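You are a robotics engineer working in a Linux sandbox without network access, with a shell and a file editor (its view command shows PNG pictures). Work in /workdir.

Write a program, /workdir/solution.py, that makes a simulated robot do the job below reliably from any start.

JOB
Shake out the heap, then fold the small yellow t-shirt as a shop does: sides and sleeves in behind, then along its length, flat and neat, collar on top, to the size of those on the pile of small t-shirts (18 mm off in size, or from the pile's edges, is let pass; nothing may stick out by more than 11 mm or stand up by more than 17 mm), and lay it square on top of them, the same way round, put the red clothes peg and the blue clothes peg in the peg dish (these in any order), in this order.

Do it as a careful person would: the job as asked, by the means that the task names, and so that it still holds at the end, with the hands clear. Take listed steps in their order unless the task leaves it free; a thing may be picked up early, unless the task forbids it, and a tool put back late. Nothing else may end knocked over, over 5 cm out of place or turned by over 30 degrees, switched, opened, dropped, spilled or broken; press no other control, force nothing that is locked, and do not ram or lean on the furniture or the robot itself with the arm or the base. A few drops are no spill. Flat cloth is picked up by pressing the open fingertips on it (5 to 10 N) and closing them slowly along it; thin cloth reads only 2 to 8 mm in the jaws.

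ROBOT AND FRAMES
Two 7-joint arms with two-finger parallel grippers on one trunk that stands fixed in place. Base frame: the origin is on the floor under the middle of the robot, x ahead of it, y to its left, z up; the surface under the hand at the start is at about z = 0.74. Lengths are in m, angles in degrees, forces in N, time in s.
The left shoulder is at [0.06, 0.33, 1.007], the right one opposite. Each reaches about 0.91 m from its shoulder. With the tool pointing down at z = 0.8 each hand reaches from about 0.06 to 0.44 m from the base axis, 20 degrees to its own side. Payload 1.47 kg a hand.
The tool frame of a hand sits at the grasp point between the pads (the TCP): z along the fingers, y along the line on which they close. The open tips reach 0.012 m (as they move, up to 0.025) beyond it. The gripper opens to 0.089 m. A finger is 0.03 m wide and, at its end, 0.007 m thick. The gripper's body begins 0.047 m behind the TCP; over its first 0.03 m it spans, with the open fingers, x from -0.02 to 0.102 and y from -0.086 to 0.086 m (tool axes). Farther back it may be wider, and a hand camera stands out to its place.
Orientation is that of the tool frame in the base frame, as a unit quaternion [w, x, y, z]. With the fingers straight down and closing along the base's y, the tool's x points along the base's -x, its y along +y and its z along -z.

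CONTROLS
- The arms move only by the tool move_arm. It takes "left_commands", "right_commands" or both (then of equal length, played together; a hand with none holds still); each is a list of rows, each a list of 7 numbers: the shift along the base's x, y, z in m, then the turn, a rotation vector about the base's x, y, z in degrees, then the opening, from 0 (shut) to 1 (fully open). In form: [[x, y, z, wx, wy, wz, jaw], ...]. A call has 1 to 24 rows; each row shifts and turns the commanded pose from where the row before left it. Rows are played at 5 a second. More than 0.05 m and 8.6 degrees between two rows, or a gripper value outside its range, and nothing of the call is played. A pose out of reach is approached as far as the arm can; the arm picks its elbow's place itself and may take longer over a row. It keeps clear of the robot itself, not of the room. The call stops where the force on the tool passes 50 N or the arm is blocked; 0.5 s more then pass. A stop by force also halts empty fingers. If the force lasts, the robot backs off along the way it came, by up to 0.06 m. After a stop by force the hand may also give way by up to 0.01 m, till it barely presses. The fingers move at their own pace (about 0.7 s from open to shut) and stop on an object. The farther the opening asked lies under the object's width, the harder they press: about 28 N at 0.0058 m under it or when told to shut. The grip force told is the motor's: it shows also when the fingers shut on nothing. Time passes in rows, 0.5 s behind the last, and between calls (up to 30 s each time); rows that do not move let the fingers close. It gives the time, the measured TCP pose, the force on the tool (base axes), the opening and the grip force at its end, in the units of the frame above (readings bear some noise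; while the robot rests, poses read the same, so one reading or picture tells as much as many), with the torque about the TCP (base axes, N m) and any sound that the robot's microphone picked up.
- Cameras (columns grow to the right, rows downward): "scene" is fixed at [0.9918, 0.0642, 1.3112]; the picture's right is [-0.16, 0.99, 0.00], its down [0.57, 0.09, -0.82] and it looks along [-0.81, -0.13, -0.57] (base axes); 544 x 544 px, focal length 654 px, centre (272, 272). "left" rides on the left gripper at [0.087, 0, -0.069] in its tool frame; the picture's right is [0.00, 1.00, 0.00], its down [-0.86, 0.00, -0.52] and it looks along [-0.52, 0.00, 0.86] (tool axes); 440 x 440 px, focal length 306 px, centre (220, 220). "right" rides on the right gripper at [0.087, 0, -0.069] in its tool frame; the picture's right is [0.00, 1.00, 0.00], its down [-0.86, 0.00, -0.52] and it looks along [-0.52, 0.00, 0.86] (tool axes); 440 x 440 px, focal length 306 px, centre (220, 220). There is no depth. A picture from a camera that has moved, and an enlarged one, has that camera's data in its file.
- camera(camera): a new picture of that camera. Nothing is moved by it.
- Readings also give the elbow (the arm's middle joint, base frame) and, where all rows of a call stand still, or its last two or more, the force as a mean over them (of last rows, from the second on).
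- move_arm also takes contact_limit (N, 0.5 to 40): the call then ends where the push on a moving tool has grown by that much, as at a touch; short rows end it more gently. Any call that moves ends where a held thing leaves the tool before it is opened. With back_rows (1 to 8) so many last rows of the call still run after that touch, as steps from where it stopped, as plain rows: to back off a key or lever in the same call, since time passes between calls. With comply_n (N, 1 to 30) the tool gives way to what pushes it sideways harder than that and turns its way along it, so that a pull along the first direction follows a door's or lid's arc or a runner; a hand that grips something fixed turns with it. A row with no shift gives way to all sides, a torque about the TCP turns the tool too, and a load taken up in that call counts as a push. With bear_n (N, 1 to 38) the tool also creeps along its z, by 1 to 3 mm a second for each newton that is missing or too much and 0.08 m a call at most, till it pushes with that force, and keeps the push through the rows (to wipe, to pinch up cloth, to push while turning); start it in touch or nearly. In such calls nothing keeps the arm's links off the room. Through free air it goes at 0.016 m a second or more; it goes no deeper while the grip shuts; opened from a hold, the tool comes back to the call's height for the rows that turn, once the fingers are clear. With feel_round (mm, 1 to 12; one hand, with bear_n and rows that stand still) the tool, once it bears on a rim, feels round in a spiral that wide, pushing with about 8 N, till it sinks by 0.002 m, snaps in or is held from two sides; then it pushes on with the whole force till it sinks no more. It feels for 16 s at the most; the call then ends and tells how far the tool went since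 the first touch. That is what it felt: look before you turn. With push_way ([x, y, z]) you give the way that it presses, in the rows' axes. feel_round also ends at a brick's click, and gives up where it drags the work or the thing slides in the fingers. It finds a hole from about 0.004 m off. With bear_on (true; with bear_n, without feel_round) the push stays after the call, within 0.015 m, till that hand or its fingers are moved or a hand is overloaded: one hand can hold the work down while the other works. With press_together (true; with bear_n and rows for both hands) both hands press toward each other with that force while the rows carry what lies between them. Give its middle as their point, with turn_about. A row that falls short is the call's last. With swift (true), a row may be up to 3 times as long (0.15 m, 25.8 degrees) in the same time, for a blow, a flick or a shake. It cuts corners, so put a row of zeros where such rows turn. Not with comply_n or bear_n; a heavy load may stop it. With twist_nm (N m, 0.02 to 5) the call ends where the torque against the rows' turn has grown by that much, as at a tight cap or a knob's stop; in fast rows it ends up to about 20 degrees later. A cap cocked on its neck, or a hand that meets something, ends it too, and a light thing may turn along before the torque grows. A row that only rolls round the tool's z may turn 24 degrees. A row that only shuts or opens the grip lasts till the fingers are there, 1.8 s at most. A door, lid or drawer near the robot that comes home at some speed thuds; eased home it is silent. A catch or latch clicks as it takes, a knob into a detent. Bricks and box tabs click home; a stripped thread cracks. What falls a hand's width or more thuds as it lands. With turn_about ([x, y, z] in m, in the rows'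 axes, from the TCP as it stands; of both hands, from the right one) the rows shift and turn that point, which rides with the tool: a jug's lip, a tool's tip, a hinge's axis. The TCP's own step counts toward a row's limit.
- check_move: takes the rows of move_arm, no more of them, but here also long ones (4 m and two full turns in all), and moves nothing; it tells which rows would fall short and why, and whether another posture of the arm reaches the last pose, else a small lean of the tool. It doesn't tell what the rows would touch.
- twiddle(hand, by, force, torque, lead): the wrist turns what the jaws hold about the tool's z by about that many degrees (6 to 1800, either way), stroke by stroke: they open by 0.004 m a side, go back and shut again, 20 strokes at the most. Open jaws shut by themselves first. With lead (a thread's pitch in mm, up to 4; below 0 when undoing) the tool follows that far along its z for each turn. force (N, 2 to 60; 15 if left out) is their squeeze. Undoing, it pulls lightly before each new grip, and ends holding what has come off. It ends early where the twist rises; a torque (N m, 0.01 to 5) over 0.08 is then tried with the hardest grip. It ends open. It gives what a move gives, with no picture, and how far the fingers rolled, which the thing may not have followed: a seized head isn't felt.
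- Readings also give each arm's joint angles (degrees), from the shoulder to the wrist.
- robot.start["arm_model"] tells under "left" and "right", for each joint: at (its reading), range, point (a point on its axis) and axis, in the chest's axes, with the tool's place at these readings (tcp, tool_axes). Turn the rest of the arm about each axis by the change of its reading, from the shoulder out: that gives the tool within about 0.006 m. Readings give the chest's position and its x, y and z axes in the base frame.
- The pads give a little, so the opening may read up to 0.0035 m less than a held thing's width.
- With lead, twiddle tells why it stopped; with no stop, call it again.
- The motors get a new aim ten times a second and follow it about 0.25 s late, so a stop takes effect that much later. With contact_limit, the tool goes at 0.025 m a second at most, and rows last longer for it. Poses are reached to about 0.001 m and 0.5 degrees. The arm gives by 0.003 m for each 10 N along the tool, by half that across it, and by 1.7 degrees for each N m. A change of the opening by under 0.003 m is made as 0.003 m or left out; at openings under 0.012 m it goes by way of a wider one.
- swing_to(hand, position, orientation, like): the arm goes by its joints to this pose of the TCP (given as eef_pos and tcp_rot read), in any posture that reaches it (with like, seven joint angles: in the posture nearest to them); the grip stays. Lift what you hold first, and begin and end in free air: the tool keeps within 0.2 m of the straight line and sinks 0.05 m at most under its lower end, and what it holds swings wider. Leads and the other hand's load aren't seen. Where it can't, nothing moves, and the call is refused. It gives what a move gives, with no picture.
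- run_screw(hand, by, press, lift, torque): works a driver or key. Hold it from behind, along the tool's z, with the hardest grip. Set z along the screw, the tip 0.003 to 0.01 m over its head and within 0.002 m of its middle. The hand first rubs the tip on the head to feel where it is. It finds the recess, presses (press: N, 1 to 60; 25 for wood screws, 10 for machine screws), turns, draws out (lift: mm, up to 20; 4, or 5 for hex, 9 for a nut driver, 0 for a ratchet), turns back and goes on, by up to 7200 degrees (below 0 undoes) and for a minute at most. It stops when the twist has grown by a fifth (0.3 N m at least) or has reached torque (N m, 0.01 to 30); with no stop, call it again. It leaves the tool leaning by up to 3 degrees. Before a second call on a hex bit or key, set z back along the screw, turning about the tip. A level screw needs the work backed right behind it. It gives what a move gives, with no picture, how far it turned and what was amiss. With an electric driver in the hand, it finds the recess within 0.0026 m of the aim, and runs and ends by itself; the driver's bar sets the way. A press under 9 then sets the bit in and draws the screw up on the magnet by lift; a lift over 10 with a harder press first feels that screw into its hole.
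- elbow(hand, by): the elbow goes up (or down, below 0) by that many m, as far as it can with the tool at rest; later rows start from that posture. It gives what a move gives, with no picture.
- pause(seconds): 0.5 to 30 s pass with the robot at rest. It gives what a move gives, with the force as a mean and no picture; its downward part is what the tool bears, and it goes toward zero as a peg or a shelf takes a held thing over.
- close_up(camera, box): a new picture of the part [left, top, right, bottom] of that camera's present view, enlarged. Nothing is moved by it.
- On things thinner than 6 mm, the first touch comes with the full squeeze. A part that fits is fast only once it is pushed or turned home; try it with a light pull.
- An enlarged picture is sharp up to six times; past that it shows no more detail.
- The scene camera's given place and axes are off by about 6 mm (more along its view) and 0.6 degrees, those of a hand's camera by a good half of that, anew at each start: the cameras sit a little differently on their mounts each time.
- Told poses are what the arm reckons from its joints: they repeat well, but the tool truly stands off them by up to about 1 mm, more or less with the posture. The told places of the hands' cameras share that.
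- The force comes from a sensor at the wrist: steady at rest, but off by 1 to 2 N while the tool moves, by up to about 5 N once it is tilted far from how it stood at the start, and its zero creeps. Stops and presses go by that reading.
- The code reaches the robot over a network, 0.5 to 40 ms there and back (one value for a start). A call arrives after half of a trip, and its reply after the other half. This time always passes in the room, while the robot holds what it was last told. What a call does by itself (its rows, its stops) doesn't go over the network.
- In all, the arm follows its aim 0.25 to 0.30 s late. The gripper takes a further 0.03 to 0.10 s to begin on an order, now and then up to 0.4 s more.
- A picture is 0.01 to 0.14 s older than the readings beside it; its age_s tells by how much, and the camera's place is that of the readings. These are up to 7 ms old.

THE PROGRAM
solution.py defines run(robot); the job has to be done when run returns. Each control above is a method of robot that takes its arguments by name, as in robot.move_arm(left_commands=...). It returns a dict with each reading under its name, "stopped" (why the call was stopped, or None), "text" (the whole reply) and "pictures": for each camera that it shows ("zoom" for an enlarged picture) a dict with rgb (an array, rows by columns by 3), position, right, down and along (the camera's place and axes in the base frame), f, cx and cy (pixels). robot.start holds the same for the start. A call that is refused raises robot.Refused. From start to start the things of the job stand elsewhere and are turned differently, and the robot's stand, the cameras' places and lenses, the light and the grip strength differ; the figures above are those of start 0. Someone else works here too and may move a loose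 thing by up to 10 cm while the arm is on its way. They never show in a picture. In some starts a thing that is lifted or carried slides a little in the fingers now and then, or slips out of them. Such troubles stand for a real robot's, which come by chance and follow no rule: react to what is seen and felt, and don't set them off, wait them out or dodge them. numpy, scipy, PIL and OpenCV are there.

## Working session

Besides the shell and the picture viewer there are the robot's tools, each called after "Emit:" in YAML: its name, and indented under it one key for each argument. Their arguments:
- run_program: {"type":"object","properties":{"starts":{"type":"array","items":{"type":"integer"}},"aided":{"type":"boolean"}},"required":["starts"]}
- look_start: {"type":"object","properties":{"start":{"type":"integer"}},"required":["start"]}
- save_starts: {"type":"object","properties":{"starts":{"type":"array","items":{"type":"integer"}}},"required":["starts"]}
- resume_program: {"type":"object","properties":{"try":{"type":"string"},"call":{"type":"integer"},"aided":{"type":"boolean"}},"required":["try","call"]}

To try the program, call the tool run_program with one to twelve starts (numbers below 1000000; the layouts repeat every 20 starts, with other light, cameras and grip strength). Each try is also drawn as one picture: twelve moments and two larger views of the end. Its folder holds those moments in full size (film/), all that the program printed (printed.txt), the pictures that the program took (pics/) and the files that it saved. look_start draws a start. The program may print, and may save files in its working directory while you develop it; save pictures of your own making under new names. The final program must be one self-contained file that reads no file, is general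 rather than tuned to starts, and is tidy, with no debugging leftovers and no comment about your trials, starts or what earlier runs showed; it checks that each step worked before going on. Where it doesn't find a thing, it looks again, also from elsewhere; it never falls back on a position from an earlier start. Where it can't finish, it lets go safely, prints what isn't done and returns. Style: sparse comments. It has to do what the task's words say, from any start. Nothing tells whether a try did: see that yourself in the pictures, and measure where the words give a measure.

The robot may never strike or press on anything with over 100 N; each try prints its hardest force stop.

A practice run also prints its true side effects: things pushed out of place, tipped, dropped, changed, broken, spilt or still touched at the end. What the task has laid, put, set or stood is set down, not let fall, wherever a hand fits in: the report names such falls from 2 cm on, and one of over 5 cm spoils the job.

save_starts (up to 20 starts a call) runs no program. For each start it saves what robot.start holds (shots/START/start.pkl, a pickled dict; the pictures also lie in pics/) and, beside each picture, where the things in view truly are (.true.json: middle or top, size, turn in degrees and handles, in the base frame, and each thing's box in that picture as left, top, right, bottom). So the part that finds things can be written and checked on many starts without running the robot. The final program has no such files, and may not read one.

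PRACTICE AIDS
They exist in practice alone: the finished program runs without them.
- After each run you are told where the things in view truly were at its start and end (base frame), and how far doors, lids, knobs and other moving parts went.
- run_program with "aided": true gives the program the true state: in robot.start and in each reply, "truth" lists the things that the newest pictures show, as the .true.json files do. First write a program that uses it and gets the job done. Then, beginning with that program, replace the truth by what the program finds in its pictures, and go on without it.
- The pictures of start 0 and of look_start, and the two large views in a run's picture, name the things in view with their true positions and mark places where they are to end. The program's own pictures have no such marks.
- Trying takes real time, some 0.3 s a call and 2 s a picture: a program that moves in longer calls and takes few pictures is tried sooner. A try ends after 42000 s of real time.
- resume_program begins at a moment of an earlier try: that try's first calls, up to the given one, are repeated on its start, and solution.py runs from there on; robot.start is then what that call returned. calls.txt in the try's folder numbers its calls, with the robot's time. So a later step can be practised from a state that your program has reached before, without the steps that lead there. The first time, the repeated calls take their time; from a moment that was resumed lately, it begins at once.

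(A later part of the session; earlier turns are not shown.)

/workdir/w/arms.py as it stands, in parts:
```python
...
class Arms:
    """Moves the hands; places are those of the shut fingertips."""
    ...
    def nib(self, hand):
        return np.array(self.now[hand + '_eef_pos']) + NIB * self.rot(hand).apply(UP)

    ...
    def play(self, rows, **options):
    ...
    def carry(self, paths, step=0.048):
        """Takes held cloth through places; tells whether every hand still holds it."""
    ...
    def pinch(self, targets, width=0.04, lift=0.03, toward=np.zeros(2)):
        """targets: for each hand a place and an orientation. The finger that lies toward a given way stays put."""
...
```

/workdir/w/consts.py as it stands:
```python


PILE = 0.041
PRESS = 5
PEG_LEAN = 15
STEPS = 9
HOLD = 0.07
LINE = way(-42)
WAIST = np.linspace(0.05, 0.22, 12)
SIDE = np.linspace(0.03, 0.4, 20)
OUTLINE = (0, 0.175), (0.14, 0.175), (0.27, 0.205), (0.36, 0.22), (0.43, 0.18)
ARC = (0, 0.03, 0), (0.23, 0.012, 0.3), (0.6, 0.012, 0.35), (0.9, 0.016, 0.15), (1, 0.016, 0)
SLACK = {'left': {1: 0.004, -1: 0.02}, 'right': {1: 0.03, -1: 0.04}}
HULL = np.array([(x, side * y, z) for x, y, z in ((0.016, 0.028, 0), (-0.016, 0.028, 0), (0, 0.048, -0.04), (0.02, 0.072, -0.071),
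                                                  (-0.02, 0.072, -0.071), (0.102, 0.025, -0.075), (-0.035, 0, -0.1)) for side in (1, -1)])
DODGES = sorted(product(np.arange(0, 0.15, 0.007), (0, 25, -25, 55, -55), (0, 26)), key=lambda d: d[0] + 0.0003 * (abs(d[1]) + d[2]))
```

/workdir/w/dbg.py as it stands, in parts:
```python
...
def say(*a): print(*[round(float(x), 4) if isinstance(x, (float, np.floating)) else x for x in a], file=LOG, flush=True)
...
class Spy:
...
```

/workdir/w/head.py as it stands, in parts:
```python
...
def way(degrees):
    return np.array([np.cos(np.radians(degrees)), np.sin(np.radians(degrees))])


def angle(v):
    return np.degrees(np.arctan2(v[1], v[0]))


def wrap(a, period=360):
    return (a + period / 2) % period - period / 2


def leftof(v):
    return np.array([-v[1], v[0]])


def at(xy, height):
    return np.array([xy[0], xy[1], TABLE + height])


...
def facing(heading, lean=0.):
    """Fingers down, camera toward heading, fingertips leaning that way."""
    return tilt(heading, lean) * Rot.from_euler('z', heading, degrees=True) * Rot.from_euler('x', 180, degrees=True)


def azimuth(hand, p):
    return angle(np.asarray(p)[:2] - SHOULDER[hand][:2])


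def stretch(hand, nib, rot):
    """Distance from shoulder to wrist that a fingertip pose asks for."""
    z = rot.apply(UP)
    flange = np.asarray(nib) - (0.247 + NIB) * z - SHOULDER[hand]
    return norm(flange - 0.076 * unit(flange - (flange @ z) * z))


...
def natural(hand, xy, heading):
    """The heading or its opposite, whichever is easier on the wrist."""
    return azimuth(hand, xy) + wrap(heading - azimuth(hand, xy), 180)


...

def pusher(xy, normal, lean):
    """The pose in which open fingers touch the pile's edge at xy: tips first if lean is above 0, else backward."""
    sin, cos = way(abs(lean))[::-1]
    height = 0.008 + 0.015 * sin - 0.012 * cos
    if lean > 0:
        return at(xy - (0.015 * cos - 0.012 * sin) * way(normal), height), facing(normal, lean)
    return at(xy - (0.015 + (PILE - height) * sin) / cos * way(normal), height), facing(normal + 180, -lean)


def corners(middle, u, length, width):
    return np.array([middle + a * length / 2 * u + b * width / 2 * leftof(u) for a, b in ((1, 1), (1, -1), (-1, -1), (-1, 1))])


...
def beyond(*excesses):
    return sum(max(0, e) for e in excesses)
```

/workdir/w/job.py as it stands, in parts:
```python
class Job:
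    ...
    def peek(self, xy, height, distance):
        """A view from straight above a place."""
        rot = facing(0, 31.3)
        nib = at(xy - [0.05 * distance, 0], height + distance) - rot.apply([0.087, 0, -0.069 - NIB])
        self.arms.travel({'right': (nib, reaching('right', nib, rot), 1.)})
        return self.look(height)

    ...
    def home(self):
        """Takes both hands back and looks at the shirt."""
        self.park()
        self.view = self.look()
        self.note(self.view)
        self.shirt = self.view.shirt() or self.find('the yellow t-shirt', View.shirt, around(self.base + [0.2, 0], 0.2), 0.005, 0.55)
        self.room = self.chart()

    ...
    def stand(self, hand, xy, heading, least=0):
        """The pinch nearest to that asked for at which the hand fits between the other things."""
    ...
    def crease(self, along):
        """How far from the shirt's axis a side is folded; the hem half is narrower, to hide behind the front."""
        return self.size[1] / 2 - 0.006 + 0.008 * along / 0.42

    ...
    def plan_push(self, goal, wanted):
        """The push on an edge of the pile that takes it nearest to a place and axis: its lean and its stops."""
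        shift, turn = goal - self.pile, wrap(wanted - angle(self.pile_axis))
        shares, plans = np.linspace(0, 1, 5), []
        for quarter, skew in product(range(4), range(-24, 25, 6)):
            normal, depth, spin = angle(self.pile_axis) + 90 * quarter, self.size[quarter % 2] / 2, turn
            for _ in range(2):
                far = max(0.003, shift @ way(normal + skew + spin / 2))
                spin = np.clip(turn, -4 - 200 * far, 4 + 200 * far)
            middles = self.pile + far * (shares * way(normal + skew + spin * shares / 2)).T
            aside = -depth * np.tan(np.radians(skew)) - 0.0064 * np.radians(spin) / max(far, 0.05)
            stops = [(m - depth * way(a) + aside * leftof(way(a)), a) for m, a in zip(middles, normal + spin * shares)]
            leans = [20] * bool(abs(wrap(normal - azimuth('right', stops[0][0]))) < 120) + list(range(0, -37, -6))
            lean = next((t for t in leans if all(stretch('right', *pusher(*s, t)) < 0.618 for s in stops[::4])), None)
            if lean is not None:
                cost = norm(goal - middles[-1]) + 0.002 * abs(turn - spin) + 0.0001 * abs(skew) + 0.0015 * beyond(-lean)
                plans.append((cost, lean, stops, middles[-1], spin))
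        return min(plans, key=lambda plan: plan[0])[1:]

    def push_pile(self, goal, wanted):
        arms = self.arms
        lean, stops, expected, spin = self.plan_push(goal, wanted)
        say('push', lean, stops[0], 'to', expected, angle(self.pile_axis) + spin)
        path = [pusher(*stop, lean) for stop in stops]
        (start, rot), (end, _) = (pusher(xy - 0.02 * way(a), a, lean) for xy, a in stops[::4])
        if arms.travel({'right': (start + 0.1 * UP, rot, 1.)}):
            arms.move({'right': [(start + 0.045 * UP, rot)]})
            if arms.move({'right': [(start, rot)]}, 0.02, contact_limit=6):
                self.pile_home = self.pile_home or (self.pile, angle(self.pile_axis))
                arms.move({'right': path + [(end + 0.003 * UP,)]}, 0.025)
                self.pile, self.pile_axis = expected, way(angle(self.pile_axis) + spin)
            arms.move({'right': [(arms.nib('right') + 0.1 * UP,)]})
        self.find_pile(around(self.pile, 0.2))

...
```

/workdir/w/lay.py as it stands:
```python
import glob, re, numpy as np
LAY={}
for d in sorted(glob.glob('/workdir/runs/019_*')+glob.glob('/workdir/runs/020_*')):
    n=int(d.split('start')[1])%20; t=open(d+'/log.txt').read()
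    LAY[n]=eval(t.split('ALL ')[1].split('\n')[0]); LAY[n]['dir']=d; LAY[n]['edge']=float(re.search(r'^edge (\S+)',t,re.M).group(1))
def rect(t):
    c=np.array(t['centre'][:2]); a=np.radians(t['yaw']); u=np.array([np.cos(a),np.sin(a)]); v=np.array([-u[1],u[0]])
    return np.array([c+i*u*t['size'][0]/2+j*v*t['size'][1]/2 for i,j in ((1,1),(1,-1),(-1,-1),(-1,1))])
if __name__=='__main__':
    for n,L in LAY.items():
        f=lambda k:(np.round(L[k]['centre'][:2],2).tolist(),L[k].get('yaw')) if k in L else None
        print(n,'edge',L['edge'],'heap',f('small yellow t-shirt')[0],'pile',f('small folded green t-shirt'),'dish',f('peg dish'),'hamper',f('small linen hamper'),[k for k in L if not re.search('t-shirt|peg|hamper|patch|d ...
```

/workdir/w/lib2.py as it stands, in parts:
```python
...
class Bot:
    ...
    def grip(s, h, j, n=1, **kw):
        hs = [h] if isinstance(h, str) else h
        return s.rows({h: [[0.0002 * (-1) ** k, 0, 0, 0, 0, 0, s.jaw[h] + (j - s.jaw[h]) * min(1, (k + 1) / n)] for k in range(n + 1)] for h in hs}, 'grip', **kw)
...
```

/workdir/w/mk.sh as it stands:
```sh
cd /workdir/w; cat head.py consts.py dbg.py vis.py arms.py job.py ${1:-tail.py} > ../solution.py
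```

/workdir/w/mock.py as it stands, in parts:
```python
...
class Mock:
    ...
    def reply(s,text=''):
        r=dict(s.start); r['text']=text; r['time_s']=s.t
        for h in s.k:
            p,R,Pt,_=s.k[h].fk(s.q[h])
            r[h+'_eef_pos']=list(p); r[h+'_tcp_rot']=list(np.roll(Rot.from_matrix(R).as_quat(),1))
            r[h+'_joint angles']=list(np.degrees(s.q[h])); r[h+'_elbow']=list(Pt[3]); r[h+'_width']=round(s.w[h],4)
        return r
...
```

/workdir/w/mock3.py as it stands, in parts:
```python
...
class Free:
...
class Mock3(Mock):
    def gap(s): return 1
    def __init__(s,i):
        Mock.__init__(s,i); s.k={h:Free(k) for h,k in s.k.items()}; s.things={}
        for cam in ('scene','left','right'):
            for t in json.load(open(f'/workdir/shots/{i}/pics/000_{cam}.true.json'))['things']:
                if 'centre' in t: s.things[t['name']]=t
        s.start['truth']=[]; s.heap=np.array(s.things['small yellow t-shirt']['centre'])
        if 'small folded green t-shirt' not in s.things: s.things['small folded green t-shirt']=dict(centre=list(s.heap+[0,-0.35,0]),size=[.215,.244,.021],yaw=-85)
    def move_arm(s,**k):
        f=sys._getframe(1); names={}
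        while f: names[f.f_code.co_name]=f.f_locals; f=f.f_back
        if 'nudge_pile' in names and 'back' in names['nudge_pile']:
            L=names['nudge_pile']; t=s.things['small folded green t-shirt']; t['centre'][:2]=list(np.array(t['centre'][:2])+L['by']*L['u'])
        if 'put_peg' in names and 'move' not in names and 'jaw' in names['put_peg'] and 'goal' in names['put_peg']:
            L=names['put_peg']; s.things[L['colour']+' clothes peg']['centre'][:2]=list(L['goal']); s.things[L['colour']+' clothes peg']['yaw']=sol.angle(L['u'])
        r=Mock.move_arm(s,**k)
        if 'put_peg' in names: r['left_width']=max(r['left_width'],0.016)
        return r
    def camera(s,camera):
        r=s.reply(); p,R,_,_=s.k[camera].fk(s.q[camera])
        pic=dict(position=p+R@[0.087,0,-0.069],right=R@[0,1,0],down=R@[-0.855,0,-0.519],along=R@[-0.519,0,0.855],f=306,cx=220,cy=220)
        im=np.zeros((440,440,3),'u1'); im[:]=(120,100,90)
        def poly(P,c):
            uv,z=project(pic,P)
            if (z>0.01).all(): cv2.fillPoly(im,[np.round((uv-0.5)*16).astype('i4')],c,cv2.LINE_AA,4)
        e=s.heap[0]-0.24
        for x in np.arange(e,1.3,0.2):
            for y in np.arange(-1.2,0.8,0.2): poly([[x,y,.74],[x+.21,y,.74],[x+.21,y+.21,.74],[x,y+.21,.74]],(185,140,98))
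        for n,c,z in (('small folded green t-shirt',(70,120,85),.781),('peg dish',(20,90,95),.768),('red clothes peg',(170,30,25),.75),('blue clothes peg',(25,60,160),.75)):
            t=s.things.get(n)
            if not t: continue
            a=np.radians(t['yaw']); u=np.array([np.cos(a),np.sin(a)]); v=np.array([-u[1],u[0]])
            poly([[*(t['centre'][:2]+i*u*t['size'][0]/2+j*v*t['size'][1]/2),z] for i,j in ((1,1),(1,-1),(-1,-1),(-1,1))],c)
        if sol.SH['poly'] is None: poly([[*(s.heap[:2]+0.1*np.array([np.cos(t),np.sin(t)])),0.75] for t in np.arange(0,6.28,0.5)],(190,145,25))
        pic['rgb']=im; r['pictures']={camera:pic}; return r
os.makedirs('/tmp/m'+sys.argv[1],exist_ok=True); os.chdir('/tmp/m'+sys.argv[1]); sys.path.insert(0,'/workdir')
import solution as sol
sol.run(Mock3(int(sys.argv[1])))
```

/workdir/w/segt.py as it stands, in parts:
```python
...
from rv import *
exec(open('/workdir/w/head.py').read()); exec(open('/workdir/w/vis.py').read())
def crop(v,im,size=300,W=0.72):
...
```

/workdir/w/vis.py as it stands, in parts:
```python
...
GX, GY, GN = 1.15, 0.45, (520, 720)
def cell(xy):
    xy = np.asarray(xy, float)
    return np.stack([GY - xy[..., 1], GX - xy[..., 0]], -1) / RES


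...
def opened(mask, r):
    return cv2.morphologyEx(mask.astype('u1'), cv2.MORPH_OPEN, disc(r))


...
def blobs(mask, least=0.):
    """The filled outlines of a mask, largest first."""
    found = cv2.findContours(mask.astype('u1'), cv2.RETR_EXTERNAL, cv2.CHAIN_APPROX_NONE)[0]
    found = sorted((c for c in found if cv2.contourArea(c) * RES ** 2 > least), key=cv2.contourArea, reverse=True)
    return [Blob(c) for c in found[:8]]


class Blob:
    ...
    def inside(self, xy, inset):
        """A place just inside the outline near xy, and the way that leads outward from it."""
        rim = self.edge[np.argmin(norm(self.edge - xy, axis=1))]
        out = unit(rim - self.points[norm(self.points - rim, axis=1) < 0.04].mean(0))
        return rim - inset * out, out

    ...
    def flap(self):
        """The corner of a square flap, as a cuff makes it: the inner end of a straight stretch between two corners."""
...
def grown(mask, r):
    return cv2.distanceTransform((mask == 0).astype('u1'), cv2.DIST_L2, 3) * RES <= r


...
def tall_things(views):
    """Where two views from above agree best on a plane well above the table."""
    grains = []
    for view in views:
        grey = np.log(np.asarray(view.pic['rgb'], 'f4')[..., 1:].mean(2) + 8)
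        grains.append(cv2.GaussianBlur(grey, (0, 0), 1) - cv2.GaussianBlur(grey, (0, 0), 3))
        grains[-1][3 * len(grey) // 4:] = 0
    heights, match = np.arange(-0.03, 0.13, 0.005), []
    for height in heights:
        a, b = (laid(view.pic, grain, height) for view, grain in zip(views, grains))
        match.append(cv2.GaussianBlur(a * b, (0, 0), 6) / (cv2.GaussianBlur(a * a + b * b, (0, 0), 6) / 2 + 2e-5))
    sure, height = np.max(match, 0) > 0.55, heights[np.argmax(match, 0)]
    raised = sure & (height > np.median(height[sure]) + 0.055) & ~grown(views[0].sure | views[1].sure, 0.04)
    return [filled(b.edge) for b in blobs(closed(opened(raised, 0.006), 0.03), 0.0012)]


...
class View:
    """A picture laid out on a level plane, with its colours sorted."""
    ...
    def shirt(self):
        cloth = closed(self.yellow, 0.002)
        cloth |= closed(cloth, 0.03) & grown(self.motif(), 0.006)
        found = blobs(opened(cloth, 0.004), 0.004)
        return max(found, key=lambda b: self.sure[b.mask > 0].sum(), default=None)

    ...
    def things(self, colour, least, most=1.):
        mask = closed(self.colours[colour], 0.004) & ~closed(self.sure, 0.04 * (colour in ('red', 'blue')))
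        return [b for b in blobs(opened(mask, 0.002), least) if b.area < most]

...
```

```bash
cd /workdir; python3 - <<'E'
import re
p='w/head.py'; s=open(p).read()
a=s.index('def pusher'); b=s.index('def corners')
s=s[:a]+'''def pusher(xy, normal, lean, roll):
    """The pose in which open fingers touch the pile's edge at xy: tips first if lean is above 0, else backward."""
    cos, sin = way(abs(lean))
    height = 0.008 + 0.015 * sin - 0.012 * cos + 0.0008 * abs(roll)
    back = 0.015 * cos - 0.012 * sin if lean > 0 else (0.015 + (PILE - height) * sin) / cos
    rot = facing(normal + 180 * (lean <= 0), abs(lean)) * Rot.from_euler('x', roll, degrees=True)
    return at(xy - back * way(normal), height), rot


'''+s[b:]
open(p,'w').write(s)
p='w/job.py'; s=open(p).read()
old=s[s.index("            leans = [20] * bool("):s.index("        return min(plans, key=lambda plan: plan[0])[1:]")]
new='''            leans = [(20, 0)] * bool(abs(wrap(normal - azimuth('right', stops[0][0]))) < 120) + BACKWARD
            lean = next((t for t in leans if all(stretch('right', *pusher(*s, *t)) < 0.618 for s in stops[::4])), None)
            if lean:
                cost = norm(goal - middles[-1]) + 0.002 * abs(turn - spin) + 0.0001 * abs(skew) + 0.001 * beyond(abs(lean[1]), -lean[0])
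                plans.append((cost, lean, stops, middles[-1], spin))
'''
s=s.replace(old,new).replace("path = [pusher(*stop, lean) for","path = [pusher(*stop, *lean) for").replace("pusher(xy - 0.02 * way(a), a, lean)","pusher(xy - 0.02 * way(a), a, *lean)")
open(p,'w').write(s)
p='w/consts.py'; s=open(p).read()
s+="BACKWARD = sorted(product(range(0, -37, -6), (0, 12, -12)), key=lambda tilts: abs(tilts[1]) - tilts[0])\n"
open(p,'w').write(s)
E
rm -f w/a.png; timeout 550 python3 /tmp/t.py
```

```text
0 [ 0.385 -0.25 ] 0 trav 0.43 P [ 0.42 -0.49] 10 T [ 0.54 -0.19] [((0, 0), -178, 8)] [((20, 0), 10, -8), ((20, 0), -88, 0)] [1.4 0.1 0.2 0. ]
1 [ 0.385 -0.26 ] -3 trav 0.4 P [ 0.42 -0.49] 10 T [ 0.54 -0.19] [((-6, 0), 82, 18)] [((20, 0), -80, -18), ((20, 0), -98, 0)] [1.2 0.1 0.2 0. ]
2 [ 0.385 -0.26 ] -6 trav 0.38 P [ 0.38 -0.5 ] 10 T [ 0.5  -0.23] [((0, 0), 80, 20)] [((20, 0), -80, -20), ((20, 0), -100, 0)] [1.4 0.1 0.2 0. ]
3 [ 0.385 -0.24 ] -3 trav 0.42 P [ 0.49 -0.46] 15 T [ 0.53 -0.2 ] [((-12, 12), 93, 12)] [((20, 0), -75, -12), ((20, 0), -87, 0)] [1.1 0.1 0.2 0. ]
4 [ 0.385 -0.24 ] 0 trav 0.43 P [ 0.48 -0.46] 15 T [ 0.57 -0.17] [((-6, 12), 101, 4)] [((20, 0), -75, -4), ((20, 0), -79, 0)] [1.3 0.1 0.2 0. ]
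5 [ 0.42 -0.27] 0 trav 0.38 P [ 0.52 -0.43] 15 T [ 0.56 -0.18] [((0, 12), 93, 12)] [((20, 0), -75, -12), ((20, 0), -87, 0)] [1.3 0.1 0.2 0. ]
6 [ 0.418 -0.26 ] 0 trav 0.39 P [ 0.52 -0.44] 15 T [ 0.56 -0.12] [((-24, 12), 98, 7)] [((20, 0), -75, -7), ((20, 0), -82, 0)] [1.2 0.1 0.1 0. ]
7 [ 0.385 -0.25 ] -3 trav 0.41 P [ 0.39 -0.5 ] 5 T [ 0.52 -0.19] [((0, 0), 80, 15), ((0, 0), -175, 0)] [((20, 0), 5, -15), ((20, 0), -100, 0), ((20, 0), -100, 0)] [1.2 0.1 0.2 0. ]
8 [ 0.385 -0.24 ] -3 trav 0.42 P [ 0.43 -0.48] 15 T [ 0.56 -0.18] [((0, 0), 106, -1)] [((20, 0), -75, 1), ((20, 0), -74, 0)] [1.3 0.1 0.2 0. ]
9 [ 0.433 -0.25 ] -3 trav 0.36 P [ 0.52 -0.43] 15 T [ 0.57 -0.19] [((0, 12), 102, 3)] [((20, 0), -75, -3), ((20, 0), -78, 0)] [1.2 0.1 0.1 0. ]
10 [ 0.385 -0.24 ] 3 trav 0.43 P [ 0.42 -0.49] 10 T [ 0.54 -0.19] [((0, 0), 104, -4)] [((20, 0), -80, 4), ((20, 0), -76, 0)] [1.3 0.1 0.2 0. ]
11 [ 0.42 -0.24] 0 trav 0.4 P [ 0.53 -0.43] 20 T [ 0.59 -0.16] [((-12, 12), 109, 1)] [((20, 0), -70, -1), ((20, 0), -71, 0)] [1.3 0.1 0.2 0. ]
12 [ 0.429 -0.24 ] 3 trav 0.41 P [ 0.53 -0.43] 20 T [ 0.59 -0.15] [((-24, 12), 109, 1)] [((20, 0), -70, -1), ((20, 0), -71, 0)] [1.5 0.1 0.2 0. ]
13 [ 0.385 -0.27 ] -6 trav 0.38 P [ 0.39 -0.5 ] 10 T [ 0.48 -0.23] [((0, 0), 95, 5)] [((20, 0), -80, -5), ((20, 0), -85, 0)] [1.2 0.1 0.2 0. ]
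14 [ 0.385 -0.23 ] 9 trav 0.43 P [ 0.42 -0.49] 10 T [ 0.57 -0.14] [((0, 0), 168, 17), ((0, 0), 95, 5)] [((20, 0), 10, -17), ((20, 0), -97, -5)] [1.4 0.1 0.2 0. ]
15 [ 0.385 -0.27 ] -3 trav 0.4 P [ 0.48 -0.46] 15 T [ 0.54 -0.19] [((-18, 12), 100, 5)] [((20, 0), -75, -5), ((20, 0), -80, 0)] [1.2 0.1 0.2 0. ]
16 [ 0.424 -0.26 ] 0 trav 0.39 P [ 0.52 -0.43] 15 T [ 0.57 -0.17] [((-18, 12), 71, 34), ((-6, 0), -165, 0)] [((20, 0), -75, -34), ((20, 0), -19, 0)] [1.5 0.1 0.2 0. ]
17 [ 0.385 -0.23 ] -3 trav 0.42 P [ 0.42 -0.49] 10 T [ 0.52 -0.2 ] [((20, 0), 79, 21)] [((20, 0), -80, -15), ((20, 0), -96, -5)] [1.3 0.1 0.2 0. ]
18 [ 0.385 -0.27 ] -3 trav 0.4 P [ 0.42 -0.49] 10 T [ 0.54 -0.19] [((0, 12), 87, 13)] [((20, 0), -80, -13), ((20, 0), -93, 0)] [1.4 0.1 0.2 0. ]
19 [ 0.385 -0.24 ] -3 trav 0.42 P [ 0.38 -0.5 ] 10 T [ 0.54 -0.19] [((0, 0), 102, -2)] [((20, 0), -80, 2), ((20, 0), -78, 0)] [1.2 0.1 0.2 0. ]
```

```bash
cd /workdir; python3 - <<'E'
p='w/vis.py'; s=open(p).read()
old="""    raised = sure & (height > np.median(height[sure]) + 0.055) & ~grown(views[0].sure | views[1].sure, 0.04)
"""
new="""    known = [grown(v.sure, 0.04) | grown(opened(v.colours['teal'], 0.01), 0.02) for v in views]
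    raised = sure & (height > np.median(height[sure]) + 0.055) & ~np.any(known, 0)
"""
assert old in s; s=s.replace(old,new); open(p,'w').write(s)
E
cat > w/tail.py <<'E'
_run = run
def run(robot):
    spy = Spy(robot); jobs = []; init = Job.__init__
    Job.__init__ = lambda s, r: (init(s, r), jobs.append(s))[0]
    try: _run(spy)
    except Exception: say(traceback.format_exc())
    try:
        j = jobs[0]; spy.late = 1
        if j.load:
            for dy in (-0.06, 0.06): j.peek(j.pile + [-0.02, dy], 0.04, 0.36)
    except Exception: say(traceback.format_exc())
E
cat > w/fake.py <<'E'
SH = {'poly': None, 'on': False}
def flat_poly(o, u, k=1.):
    h = [(0, .1725), (.27, .1725), (.262, .215), (.345, .23), (.43, .16), (.46, .06)]
    return np.array([o + k * a * u + b * leftof(u) for a, b in h + [(a, -b) for a, b in h[::-1]]])
def rect(c, u, L, W):
    SH['rect'] = np.array(c), u, L, W
    SH['poly'] = corners(c, u, L, W)
real_shirt = View.shirt
def fake_shirt(self):
    if SH['poly'] is None: return real_shirt(self)
    if SH['on']: return next(iter(View(self.pic, 0.035).things('green', 0.01)), None)
    m = cv2.fillPoly(np.zeros(GN, 'u1'), [cell(SH['poly']).round().astype('i4')], 1) & self.seen
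    return next(iter(blobs(m, 0.004)), None)
View.shirt = fake_shirt
real_motif = View.motif
View.motif = lambda s: real_motif(s) & (SH['poly'] is None)
real_holding = Arms.holding
Arms.holding = lambda s, hs: list(hs) if SH['poly'] is not None else real_holding(s, hs)
real_release = Arms.release
def fake_release(s, hands, away=np.zeros(2)):
    f = sys._getframe(1)
    if f.f_code.co_name == 'lay_over': f = f.f_back
    L = f.f_locals; name = f.f_code.co_name
    mid = np.mean([s.nib(h)[:2] for h in hands], 0)
    if SH['poly'] is None: pass
    elif name == 'trail':
        SH['poly'] = np.array([mid + a * LINE + b * leftof(LINE) for a, b in ((-.01, 0), (.1, .06), (.4, .08), (.48, 0), (.4, -.08), (.1, -.06))])
    elif name == 'spread':
        if L['drag'][0] > 0: SH['poly'] = flat_poly(mid - 0.29 * L['drag'], L['drag'], 0.93)
        else: SH['poly'] = flat_poly(mid + 0.01 * L['drag'], -L['drag'])
    elif name == 'fold_side':
        P = SH['poly'] - L['origin']; a, b = P @ L['u'], P @ L['v']
        SH['poly'] = L['origin'] + a[:, None] * L['u'] + (np.minimum(b, L['self'].crease(a)) + L['pull'])[:, None] * L['v']
    elif name == 'fold_length':
        rect(L['origin'] + (L['fold'] - L['back'] + 0.115) * L['u'], L['u'], 0.23, 0.205)
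    elif name == 'lay_on_pile':
        SH['on'] = True
    real_release(s, hands, away)
Arms.release = fake_release
real_slide = Job.slide
def slide(s, middle, goal, turn):
    real_slide(s, middle, goal, turn)
    c, u, L, W = SH['rect']; rect(goal, way(angle(u) + turn), L, W)
Job.slide = slide
real_survey = Job.survey
def survey(s):
    real_survey(s); a = s.arms; c = s.shirt.centre
    if not OFFLINE:
        for k in range(3):
            xy, out = s.shirt.inside(s.shirt.flap(), 0.023 + 0.008 * k)
            if a.pinch({'right': s.stand('right', xy, natural('right', xy, angle(out)))}, 0.045): break
        a.carry({'right': [at(xy, 0.2)]}, 0.1); a.grip['right'] = facing(-40)
        a.carry({'right': [at([0.5, -0.5], 0.62), at([0.2, -1.1], 0.6)]}, 0.1)
        a.play({'right': [[0, 0, 0, 0, 0, 0, 1]] * 4})
    SH['poly'] = np.array([c + 0.1 * way(t) for t in range(0, 360, 30)])
    s.home()
Job.survey = survey
OFFLINE = 'mock' in sys.modules or 'mock3' in sys.argv[0]
E
python3 - <<'E'
p='/workdir/w/mock3.py'; s=open(p).read()
a=s.index("        if 'nudge_pile' in names"); b=s.index("        r=Mock.move_arm")
s=s[:a]+'''        if 'push_pile' in names and 'path' in names['push_pile']:
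            L=names['push_pile']; t=s.things['small folded green t-shirt']; t['centre'][:2]=list(L['expected']); t['yaw']=sol.angle(L['self'].pile_axis)+L['spin']*(L['self'].pile is not L['expected'])-90
        if 'put_peg' in names and 'move' not in names and 'goal' in names['put_peg']:
            L=names['put_peg']; s.things[L['colour']+' clothes peg']['centre'][:2]=list(L['goal']); s.things[L['colour']+' clothes peg']['yaw']=sol.angle(L['u'])
'''+s[b:]
s=s.replace("r['left_width']=max(r['left_width'],0.016)","r['right_width']=0.016")
s=s.replace("s.k={h:Free(k) for h,k in s.k.items()};","s.k={h:Free(k) if len(sys.argv)<3 else k for h,k in s.k.items()};")
open(p,'w').write(s)
E
cat w/mock.py; sh w/mk.sh "fake.py tail.py"; time timeout 500 python3 w/mock3.py 5; cut -c1-200 /tmp/m5/log.txt | grep -v '^#' | tail -70
```

```text
import sys, pickle, json, numpy as np
sys.path.insert(0,'/workdir/w')
from kin import Kin
from scipy.spatial.transform import Rotation as Rot
class Refused(Exception): pass
class Mock:
    Refused=Refused
    def __init__(s,i):
        s.start=pickle.load(open(f'/workdir/shots/{i}/start.pkl','rb'))
        s.start['truth']=json.load(open(f'/workdir/shots/{i}/pics/000_right.true.json'))['things']
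        s.k={h:Kin(s.start['arm_model'][h]) for h in ('left','right')}
        s.q={h:s.k[h].at.copy() for h in s.k}; s.t=0; s.w={h:0.089 for h in s.k}
    def reply(s,text=''):
        r=dict(s.start); r['text']=text; r['time_s']=s.t
        for h in s.k:
            p,R,Pt,_=s.k[h].fk(s.q[h])
            r[h+'_eef_pos']=list(p); r[h+'_tcp_rot']=list(np.roll(Rot.from_matrix(R).as_quat(),1))
            r[h+'_joint angles']=list(np.degrees(s.q[h])); r[h+'_elbow']=list(Pt[3]); r[h+'_width']=round(s.w[h],4)
        return r
    def gap(s):
        L={}
        for h in s.k:
            p,R,Pt,_=s.k[h].fk(s.q[h]); z=R[:,2]
            ch=[p-0.05*z,p-0.247*z,Pt[5],Pt[3]]
            L[h]=np.vstack([np.linspace(a,b,8) for a,b in zip(ch,ch[1:])]+[p+R@[0.087,0,-0.069]])
        return np.linalg.norm(L['left'][:,None]-L['right'][None],axis=2).min()
    def move_arm(s,left_commands=None,right_commands=None,swift=False,**kw):
        text=''
        if left_commands and right_commands: assert len(left_commands)==len(right_commands)
        for h,rows in (('left',left_commands),('right',right_commands)):
            if not rows: continue
            assert 1<=len(rows)<=24; n=len(rows)
            p,R,_,_=s.k[h].fk(s.q[h])
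            for i,r in enumerate(rows):
                m=3 if swift else 1
                assert np.linalg.norm(r[:3])<=0.05*m and np.linalg.norm(r[3:6])<=8.6*m and 0<=r[6]<=1,r
                p=p+r[:3]; R=Rot.from_rotvec(r[3:6],degrees=True).as_matrix()@R
                s.q[h],e=s.k[h].ik(p,R,s.q[h]); s.w[h]=max(0.004,r[6]*0.089)
                if e>0.004: text+=f'{h} short row {i} {e:.3f}; '
        s.t+=0.2*n+0.5
        if s.gap()<0.17: text+=f'gap {s.gap():.3f}'
        return s.reply(text)
    def swing_to(s,hand,position,orientation,like=None):
        q,e=s.k[hand].ik(np.array(position),Rot.from_quat(np.roll(orientation,-1)).as_matrix(),np.radians(like),200)
        s.q[hand]=q; s.t+=3
        return s.reply(f'swing err {e:.4f}' if e>0.002 else '')
    def camera(s,camera): return s.reply()
    def close_up(s,camera,box): r=s.reply(); r['pictures']={'zoom':r['pictures'][camera]}; return r
    def check_move(s,**k): return {'text':'ok'}
    def pause(s,seconds): s.t+=seconds; return s.reply()
if __name__=='__main__':
    import os; os.chdir('/tmp'); sys.path.insert(0,'/workdir')
    import solution
    solution.run(Mock(int(sys.argv[1])))
Traceback (most recent call last):
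  File "/workdir/solution.py", line 1270, in run
    try: _run(spy)
         ~~~~^^^^^
  File "/workdir/solution.py", line 1201, in run
    step()
    ~~~~^^
  File "/workdir/solution.py", line 1254, in survey
    real_survey(s); a = s.arms; c = s.shirt.centre
    ~~~~~~~~~~~^^^
  File "/workdir/solution.py", line 642, in survey
    heap = self.find('the yellow t-shirt', View.shirt, around(np.array([0.5, -0.27]), 0.22), 0.005, 0.56)
  File "/workdir/solution.py", line 573, in find
    self.view = self.peek(np.asarray(xy, float), height, distance)
                ~~~~~~~~~^^^^^^^^^^^^^^^^^^^^^^^^^^^^^^^^^^^^^^^^^
  File "/workdir/solution.py", line 566, in peek
    self.arms.travel({'right': (nib, reaching('right', nib, rot), 1.)})
    ~~~~~~~~~~~~~~~~^^^^^^^^^^^^^^^^^^^^^^^^^^^^^^^^^^^^^^^^^^^^^^^^^^^
  File "/workdir/solution.py", line 489, in travel
    self.raise_elbow(hand)
    ~~~~~~~~~~~~~~~~^^^^^^
  File "/workdir/solution.py", line 494, in raise_elbow
    self.now = self.robot.elbow(hand=hand, by=0.2)
               ~~~~~~~~~~~~~~~~^^^^^^^^^^^^^^^^^^^
  File "/workdir/solution.py", line 157, in call
    r = getattr(s.robot, name)(**k); s.n += 1
        ~~~~~~~^^^^^^^^^^^^^^^
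AttributeError: 'Mock3' object has no attribute 'elbow'

real	0m0.817s
user	0m0.747s
sys	0m0.074s
```

```bash
cd /workdir; python3 - <<'E'
p='/workdir/w/mock3.py'; s=open(p).read()
s=s.replace("    def gap(s): return 1\n","    def gap(s): return 1 if len(sys.argv)<3 else Mock.gap(s)\n    def elbow(s,**k): return s.reply('ELBOW')\n")
s=s.replace("import solution as sol\n","import solution as sol\nif len(sys.argv)<3: sol.Arms.askew=lambda s,h:0\n")
open(p,'w').write(s)
E
time timeout 500 python3 w/mock3.py 5; cut -c1-200 /tmp/m5/log.txt | grep -v '^#' | tail -70
```

```text
Not done: the peg dish was not found
  stand right [ 0.822 -0.385] 0.0 0 0
gap 0.522 0.0 travel 0.33 False [0.   0.02]
flat [ 0.504 -0.3  ] 14.0443 area 0.1571 len 0.4303 half 0.1732 askew 0.0001 sleeves 0.2294
STATE spread hem [array([ 0.462, -0.132]), array([ 0.546, -0.468])] flat False face_up False area 0.1571
  stand left [ 0.476 -0.141] 0.0 0 0
  stand right [ 0.555 -0.453] 0.0 0 0
gap 0.4041 0.0 travel 0.4 True [0. 0.]
flat [ 0.435 -0.24 ] 3.1135 area 0.1683 len 0.4617 half 0.1724 askew 0.0007 sleeves 0.2303
STATE laid hem [array([ 0.426, -0.068]), array([ 0.444, -0.412])] flat True face_up False area 0.1683
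side 1 [ 0.435 -0.24 ] 3.1135 excess 0.0668 0.1178
  stand left [ 0.442 -0.078] 0.0 0 0
  stand right [ 0.761 -0.006] 0.0 0 0
  fold left 0.0154 0.1615 0.0272 0.0817
  fold right 0.338 0.2158 0.0272 0.0657
side 1 [ 0.433 -0.215] 3.6137 excess 0.0017 0.0004
side -1 [ 0.433 -0.214] 3.3107 excess 0.0669 0.1184
  stand left [ 0.456 -0.374] 0.0 0 0
  stand right [ 0.781 -0.41 ] 0.0 0 0
  fold left 0.0137 0.1616 0.0 0.0703
  fold right 0.3359 0.2167 0.0 0.0476
side -1 [ 0.433 -0.214] 3.312 excess 0.0011 0.0016
strip [ 0.433 -0.214] 3.2485 0.4619 [0.213 0.215 0.214 0.215 0.217 0.217 0.217 0.217 0.219 0.219 0.219 0.221 0.223 0.224 0.224 0.225 0.225 0.226 0.225 0.227]
  back 0.11 0.206
strip [ 0.529 -0.208] 3.1849 0.2305 [-2.    -2.    -2.    -2.     0.205  0.205  0.206  0.205  0.207  0.205  0.207  0.206  0.207  0.207  0.207  0.207 -2.    -2.    -2.    -2.   ]
packet [ 0.644 -0.201] 3.4851 0.2303 0.206
  stand right [ 0.739 -0.107] 0.0 0 0
STATE line hem None flat None face_up None area 0.0563
  stand left [ 0.474 -0.071] 0.0 0 0
  stand right [ 0.822 -0.385] 0.0 0 0
gap 0.522 0.0 travel 0.33 False [0.   0.02]
flat [ 0.504 -0.3  ] 14.0443 area 0.1571 len 0.4303 half 0.1732 askew 0.0001 sleeves 0.2294
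STATE spread hem [array([ 0.462, -0.132]), array([ 0.546, -0.468])] flat False face_up False area 0.1571
  stand left [ 0.476 -0.141] 0.0 0 0
  stand right [ 0.555 -0.453] 0.0 0 0
gap 0.4041 0.0 travel 0.4 True [0. 0.]
flat [ 0.435 -0.24 ] 3.1135 area 0.1683 len 0.4617 half 0.1724 askew 0.0007 sleeves 0.2303
STATE laid hem [array([ 0.426, -0.068]), array([ 0.444, -0.412])] flat True face_up False area 0.1683
side 1 [ 0.435 -0.24 ] 3.1135 excess 0.0668 0.1178
  stand left [ 0.442 -0.078] 0.0 0 0
  stand right [ 0.761 -0.006] 0.0 0 0
  fold left 0.0154 0.1615 0.0272 0.0817
  fold right 0.338 0.2158 0.0272 0.0657
side 1 [ 0.433 -0.215] 3.6137 excess 0.0017 0.0004
side -1 [ 0.433 -0.214] 3.3107 excess 0.0669 0.1184
  stand left [ 0.456 -0.374] 0.0 0 0
  stand right [ 0.781 -0.41 ] 0.0 0 0
  fold left 0.0137 0.1616 0.0 0.0703
  fold right 0.3359 0.2167 0.0 0.0476
side -1 [ 0.433 -0.214] 3.312 excess 0.0011 0.0016
strip [ 0.433 -0.214] 3.2485 0.4619 [0.213 0.215 0.214 0.215 0.217 0.217 0.217 0.217 0.219 0.219 0.219 0.221 0.223 0.224 0.224 0.225 0.225 0.226 0.225 0.227]
  back 0.11 0.206
strip [ 0.529 -0.208] 3.1849 0.2305 [-2.    -2.    -2.    -2.     0.205  0.205  0.206  0.205  0.207  0.205  0.207  0.206  0.207  0.207  0.207  0.207 -2.    -2.    -2.    -2.   ]
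packet [ 0.644 -0.201] 3.4851 0.2303 0.206
pile [ 0.643 -0.664] 5.0403 [0.255 0.224]
berth [ 0.521 -0.43 ] [ 0.581 -0.14 ] 15
packet [ 0.581 -0.171] -80.8051 0.2297 0.2055
packet [ 0.581 -0.14 ] -165.5707 0.2303 0.2062
push (-24, 12) (array([ 0.693, -0.772]), np.float64(95.04034389350115)) to [ 0.519 -0.431] 15.0
pile [ 0.519 -0.431] 15.0619 [0.255 0.224]
packet [ 0.581 -0.14 ] -165.5707 0.2303 0.2062
packet [ 0.519 -0.431] 14.8484 0.2483 0.219
RESULT [-0.003 -0.002 -0.003 -0.002] [-0.  0.] (array([ 0., -0.]), np.float64(-0.2135619365843695)) (np.float64(0.24829124402114688), np.float64(0.21896577918510501))
packet [ 0.519 -0.431] 14.8484 0.2483 0.219
pile [ 0.519 -0.431] 15.0619 [0.255 0.224]
push (20, 0) (array([ 0.459, -0.331]), np.float64(285.06194762549296)) to [ 0.631 -0.642] 5.0403
packet [ 0.632 -0.642] 5.0925 0.2472 0.2183
pile [ 0.631 -0.642] 5.3061 [0.255 0.224]
push (20, 0) (array([ 0.572, -0.535]), np.float64(275.306085167754)) to [ 0.644 -0.664] 5.0403
packet [ 0.644 -0.664] 5.0855 0.2472 0.2186
pile [ 0.644 -0.664] 5.299 [0.255 0.224]
real	0m8.150s
user	0m7.400s
sys	0m0.688s
```

```bash
cd /workdir; python3 - <<'E'
p='/workdir/w/mock3.py'; s=open(p).read()
s=s.replace("        s.start['truth']=[];","        from lay import LAY\n        s.things={k:v for k,v in LAY[i].items() if isinstance(v,dict)}; s.edge=LAY[i]['edge']; s.things['small folded green t-shirt']['size']=[0.2,0.223,0.02]\n        s.start['truth']=[];")
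s=s.replace("e=s.heap[0]-0.24","e=s.edge")
open(p,'w').write(s)
E
for i in $(seq 0 19); do (timeout 500 python3 w/mock3.py $i > /tmp/o$i.txt 2>&1 &) ; [ $((i%5)) = 4 ] && sleep 25; done; sleep 10; for i in $(seq 0 19); do echo $i $(cat /tmp/o$i.txt) $(grep -c Traceback /tmp/m$i/log.txt) $(grep -c '^#' /tmp/m$i/log.txt) $(grep -c STATE /tmp/m$i/log.txt); done; nproc
```

```text
0 Done. 0 180 4
1 Done. 0 166 4
2 Done. 0 173 4
3 Done. 0 172 4
4 Done. 0 169 4
5 Done. 0 172 4
6 Done. 0 168 4
7 Done. 0 167 4
8 Done. 0 171 4
9 Done. 0 172 4
10 Done. 0 176 4
11 Done. 0 172 4
12 Done. 0 172 4
13 Done. 0 173 4
14 Done. 0 185 4
15 Done. 0 169 4
16 Done. 0 179 4
17 Done. 0 172 4
18 Done. 0 173 4
19 Done. 0 171 4
2
```

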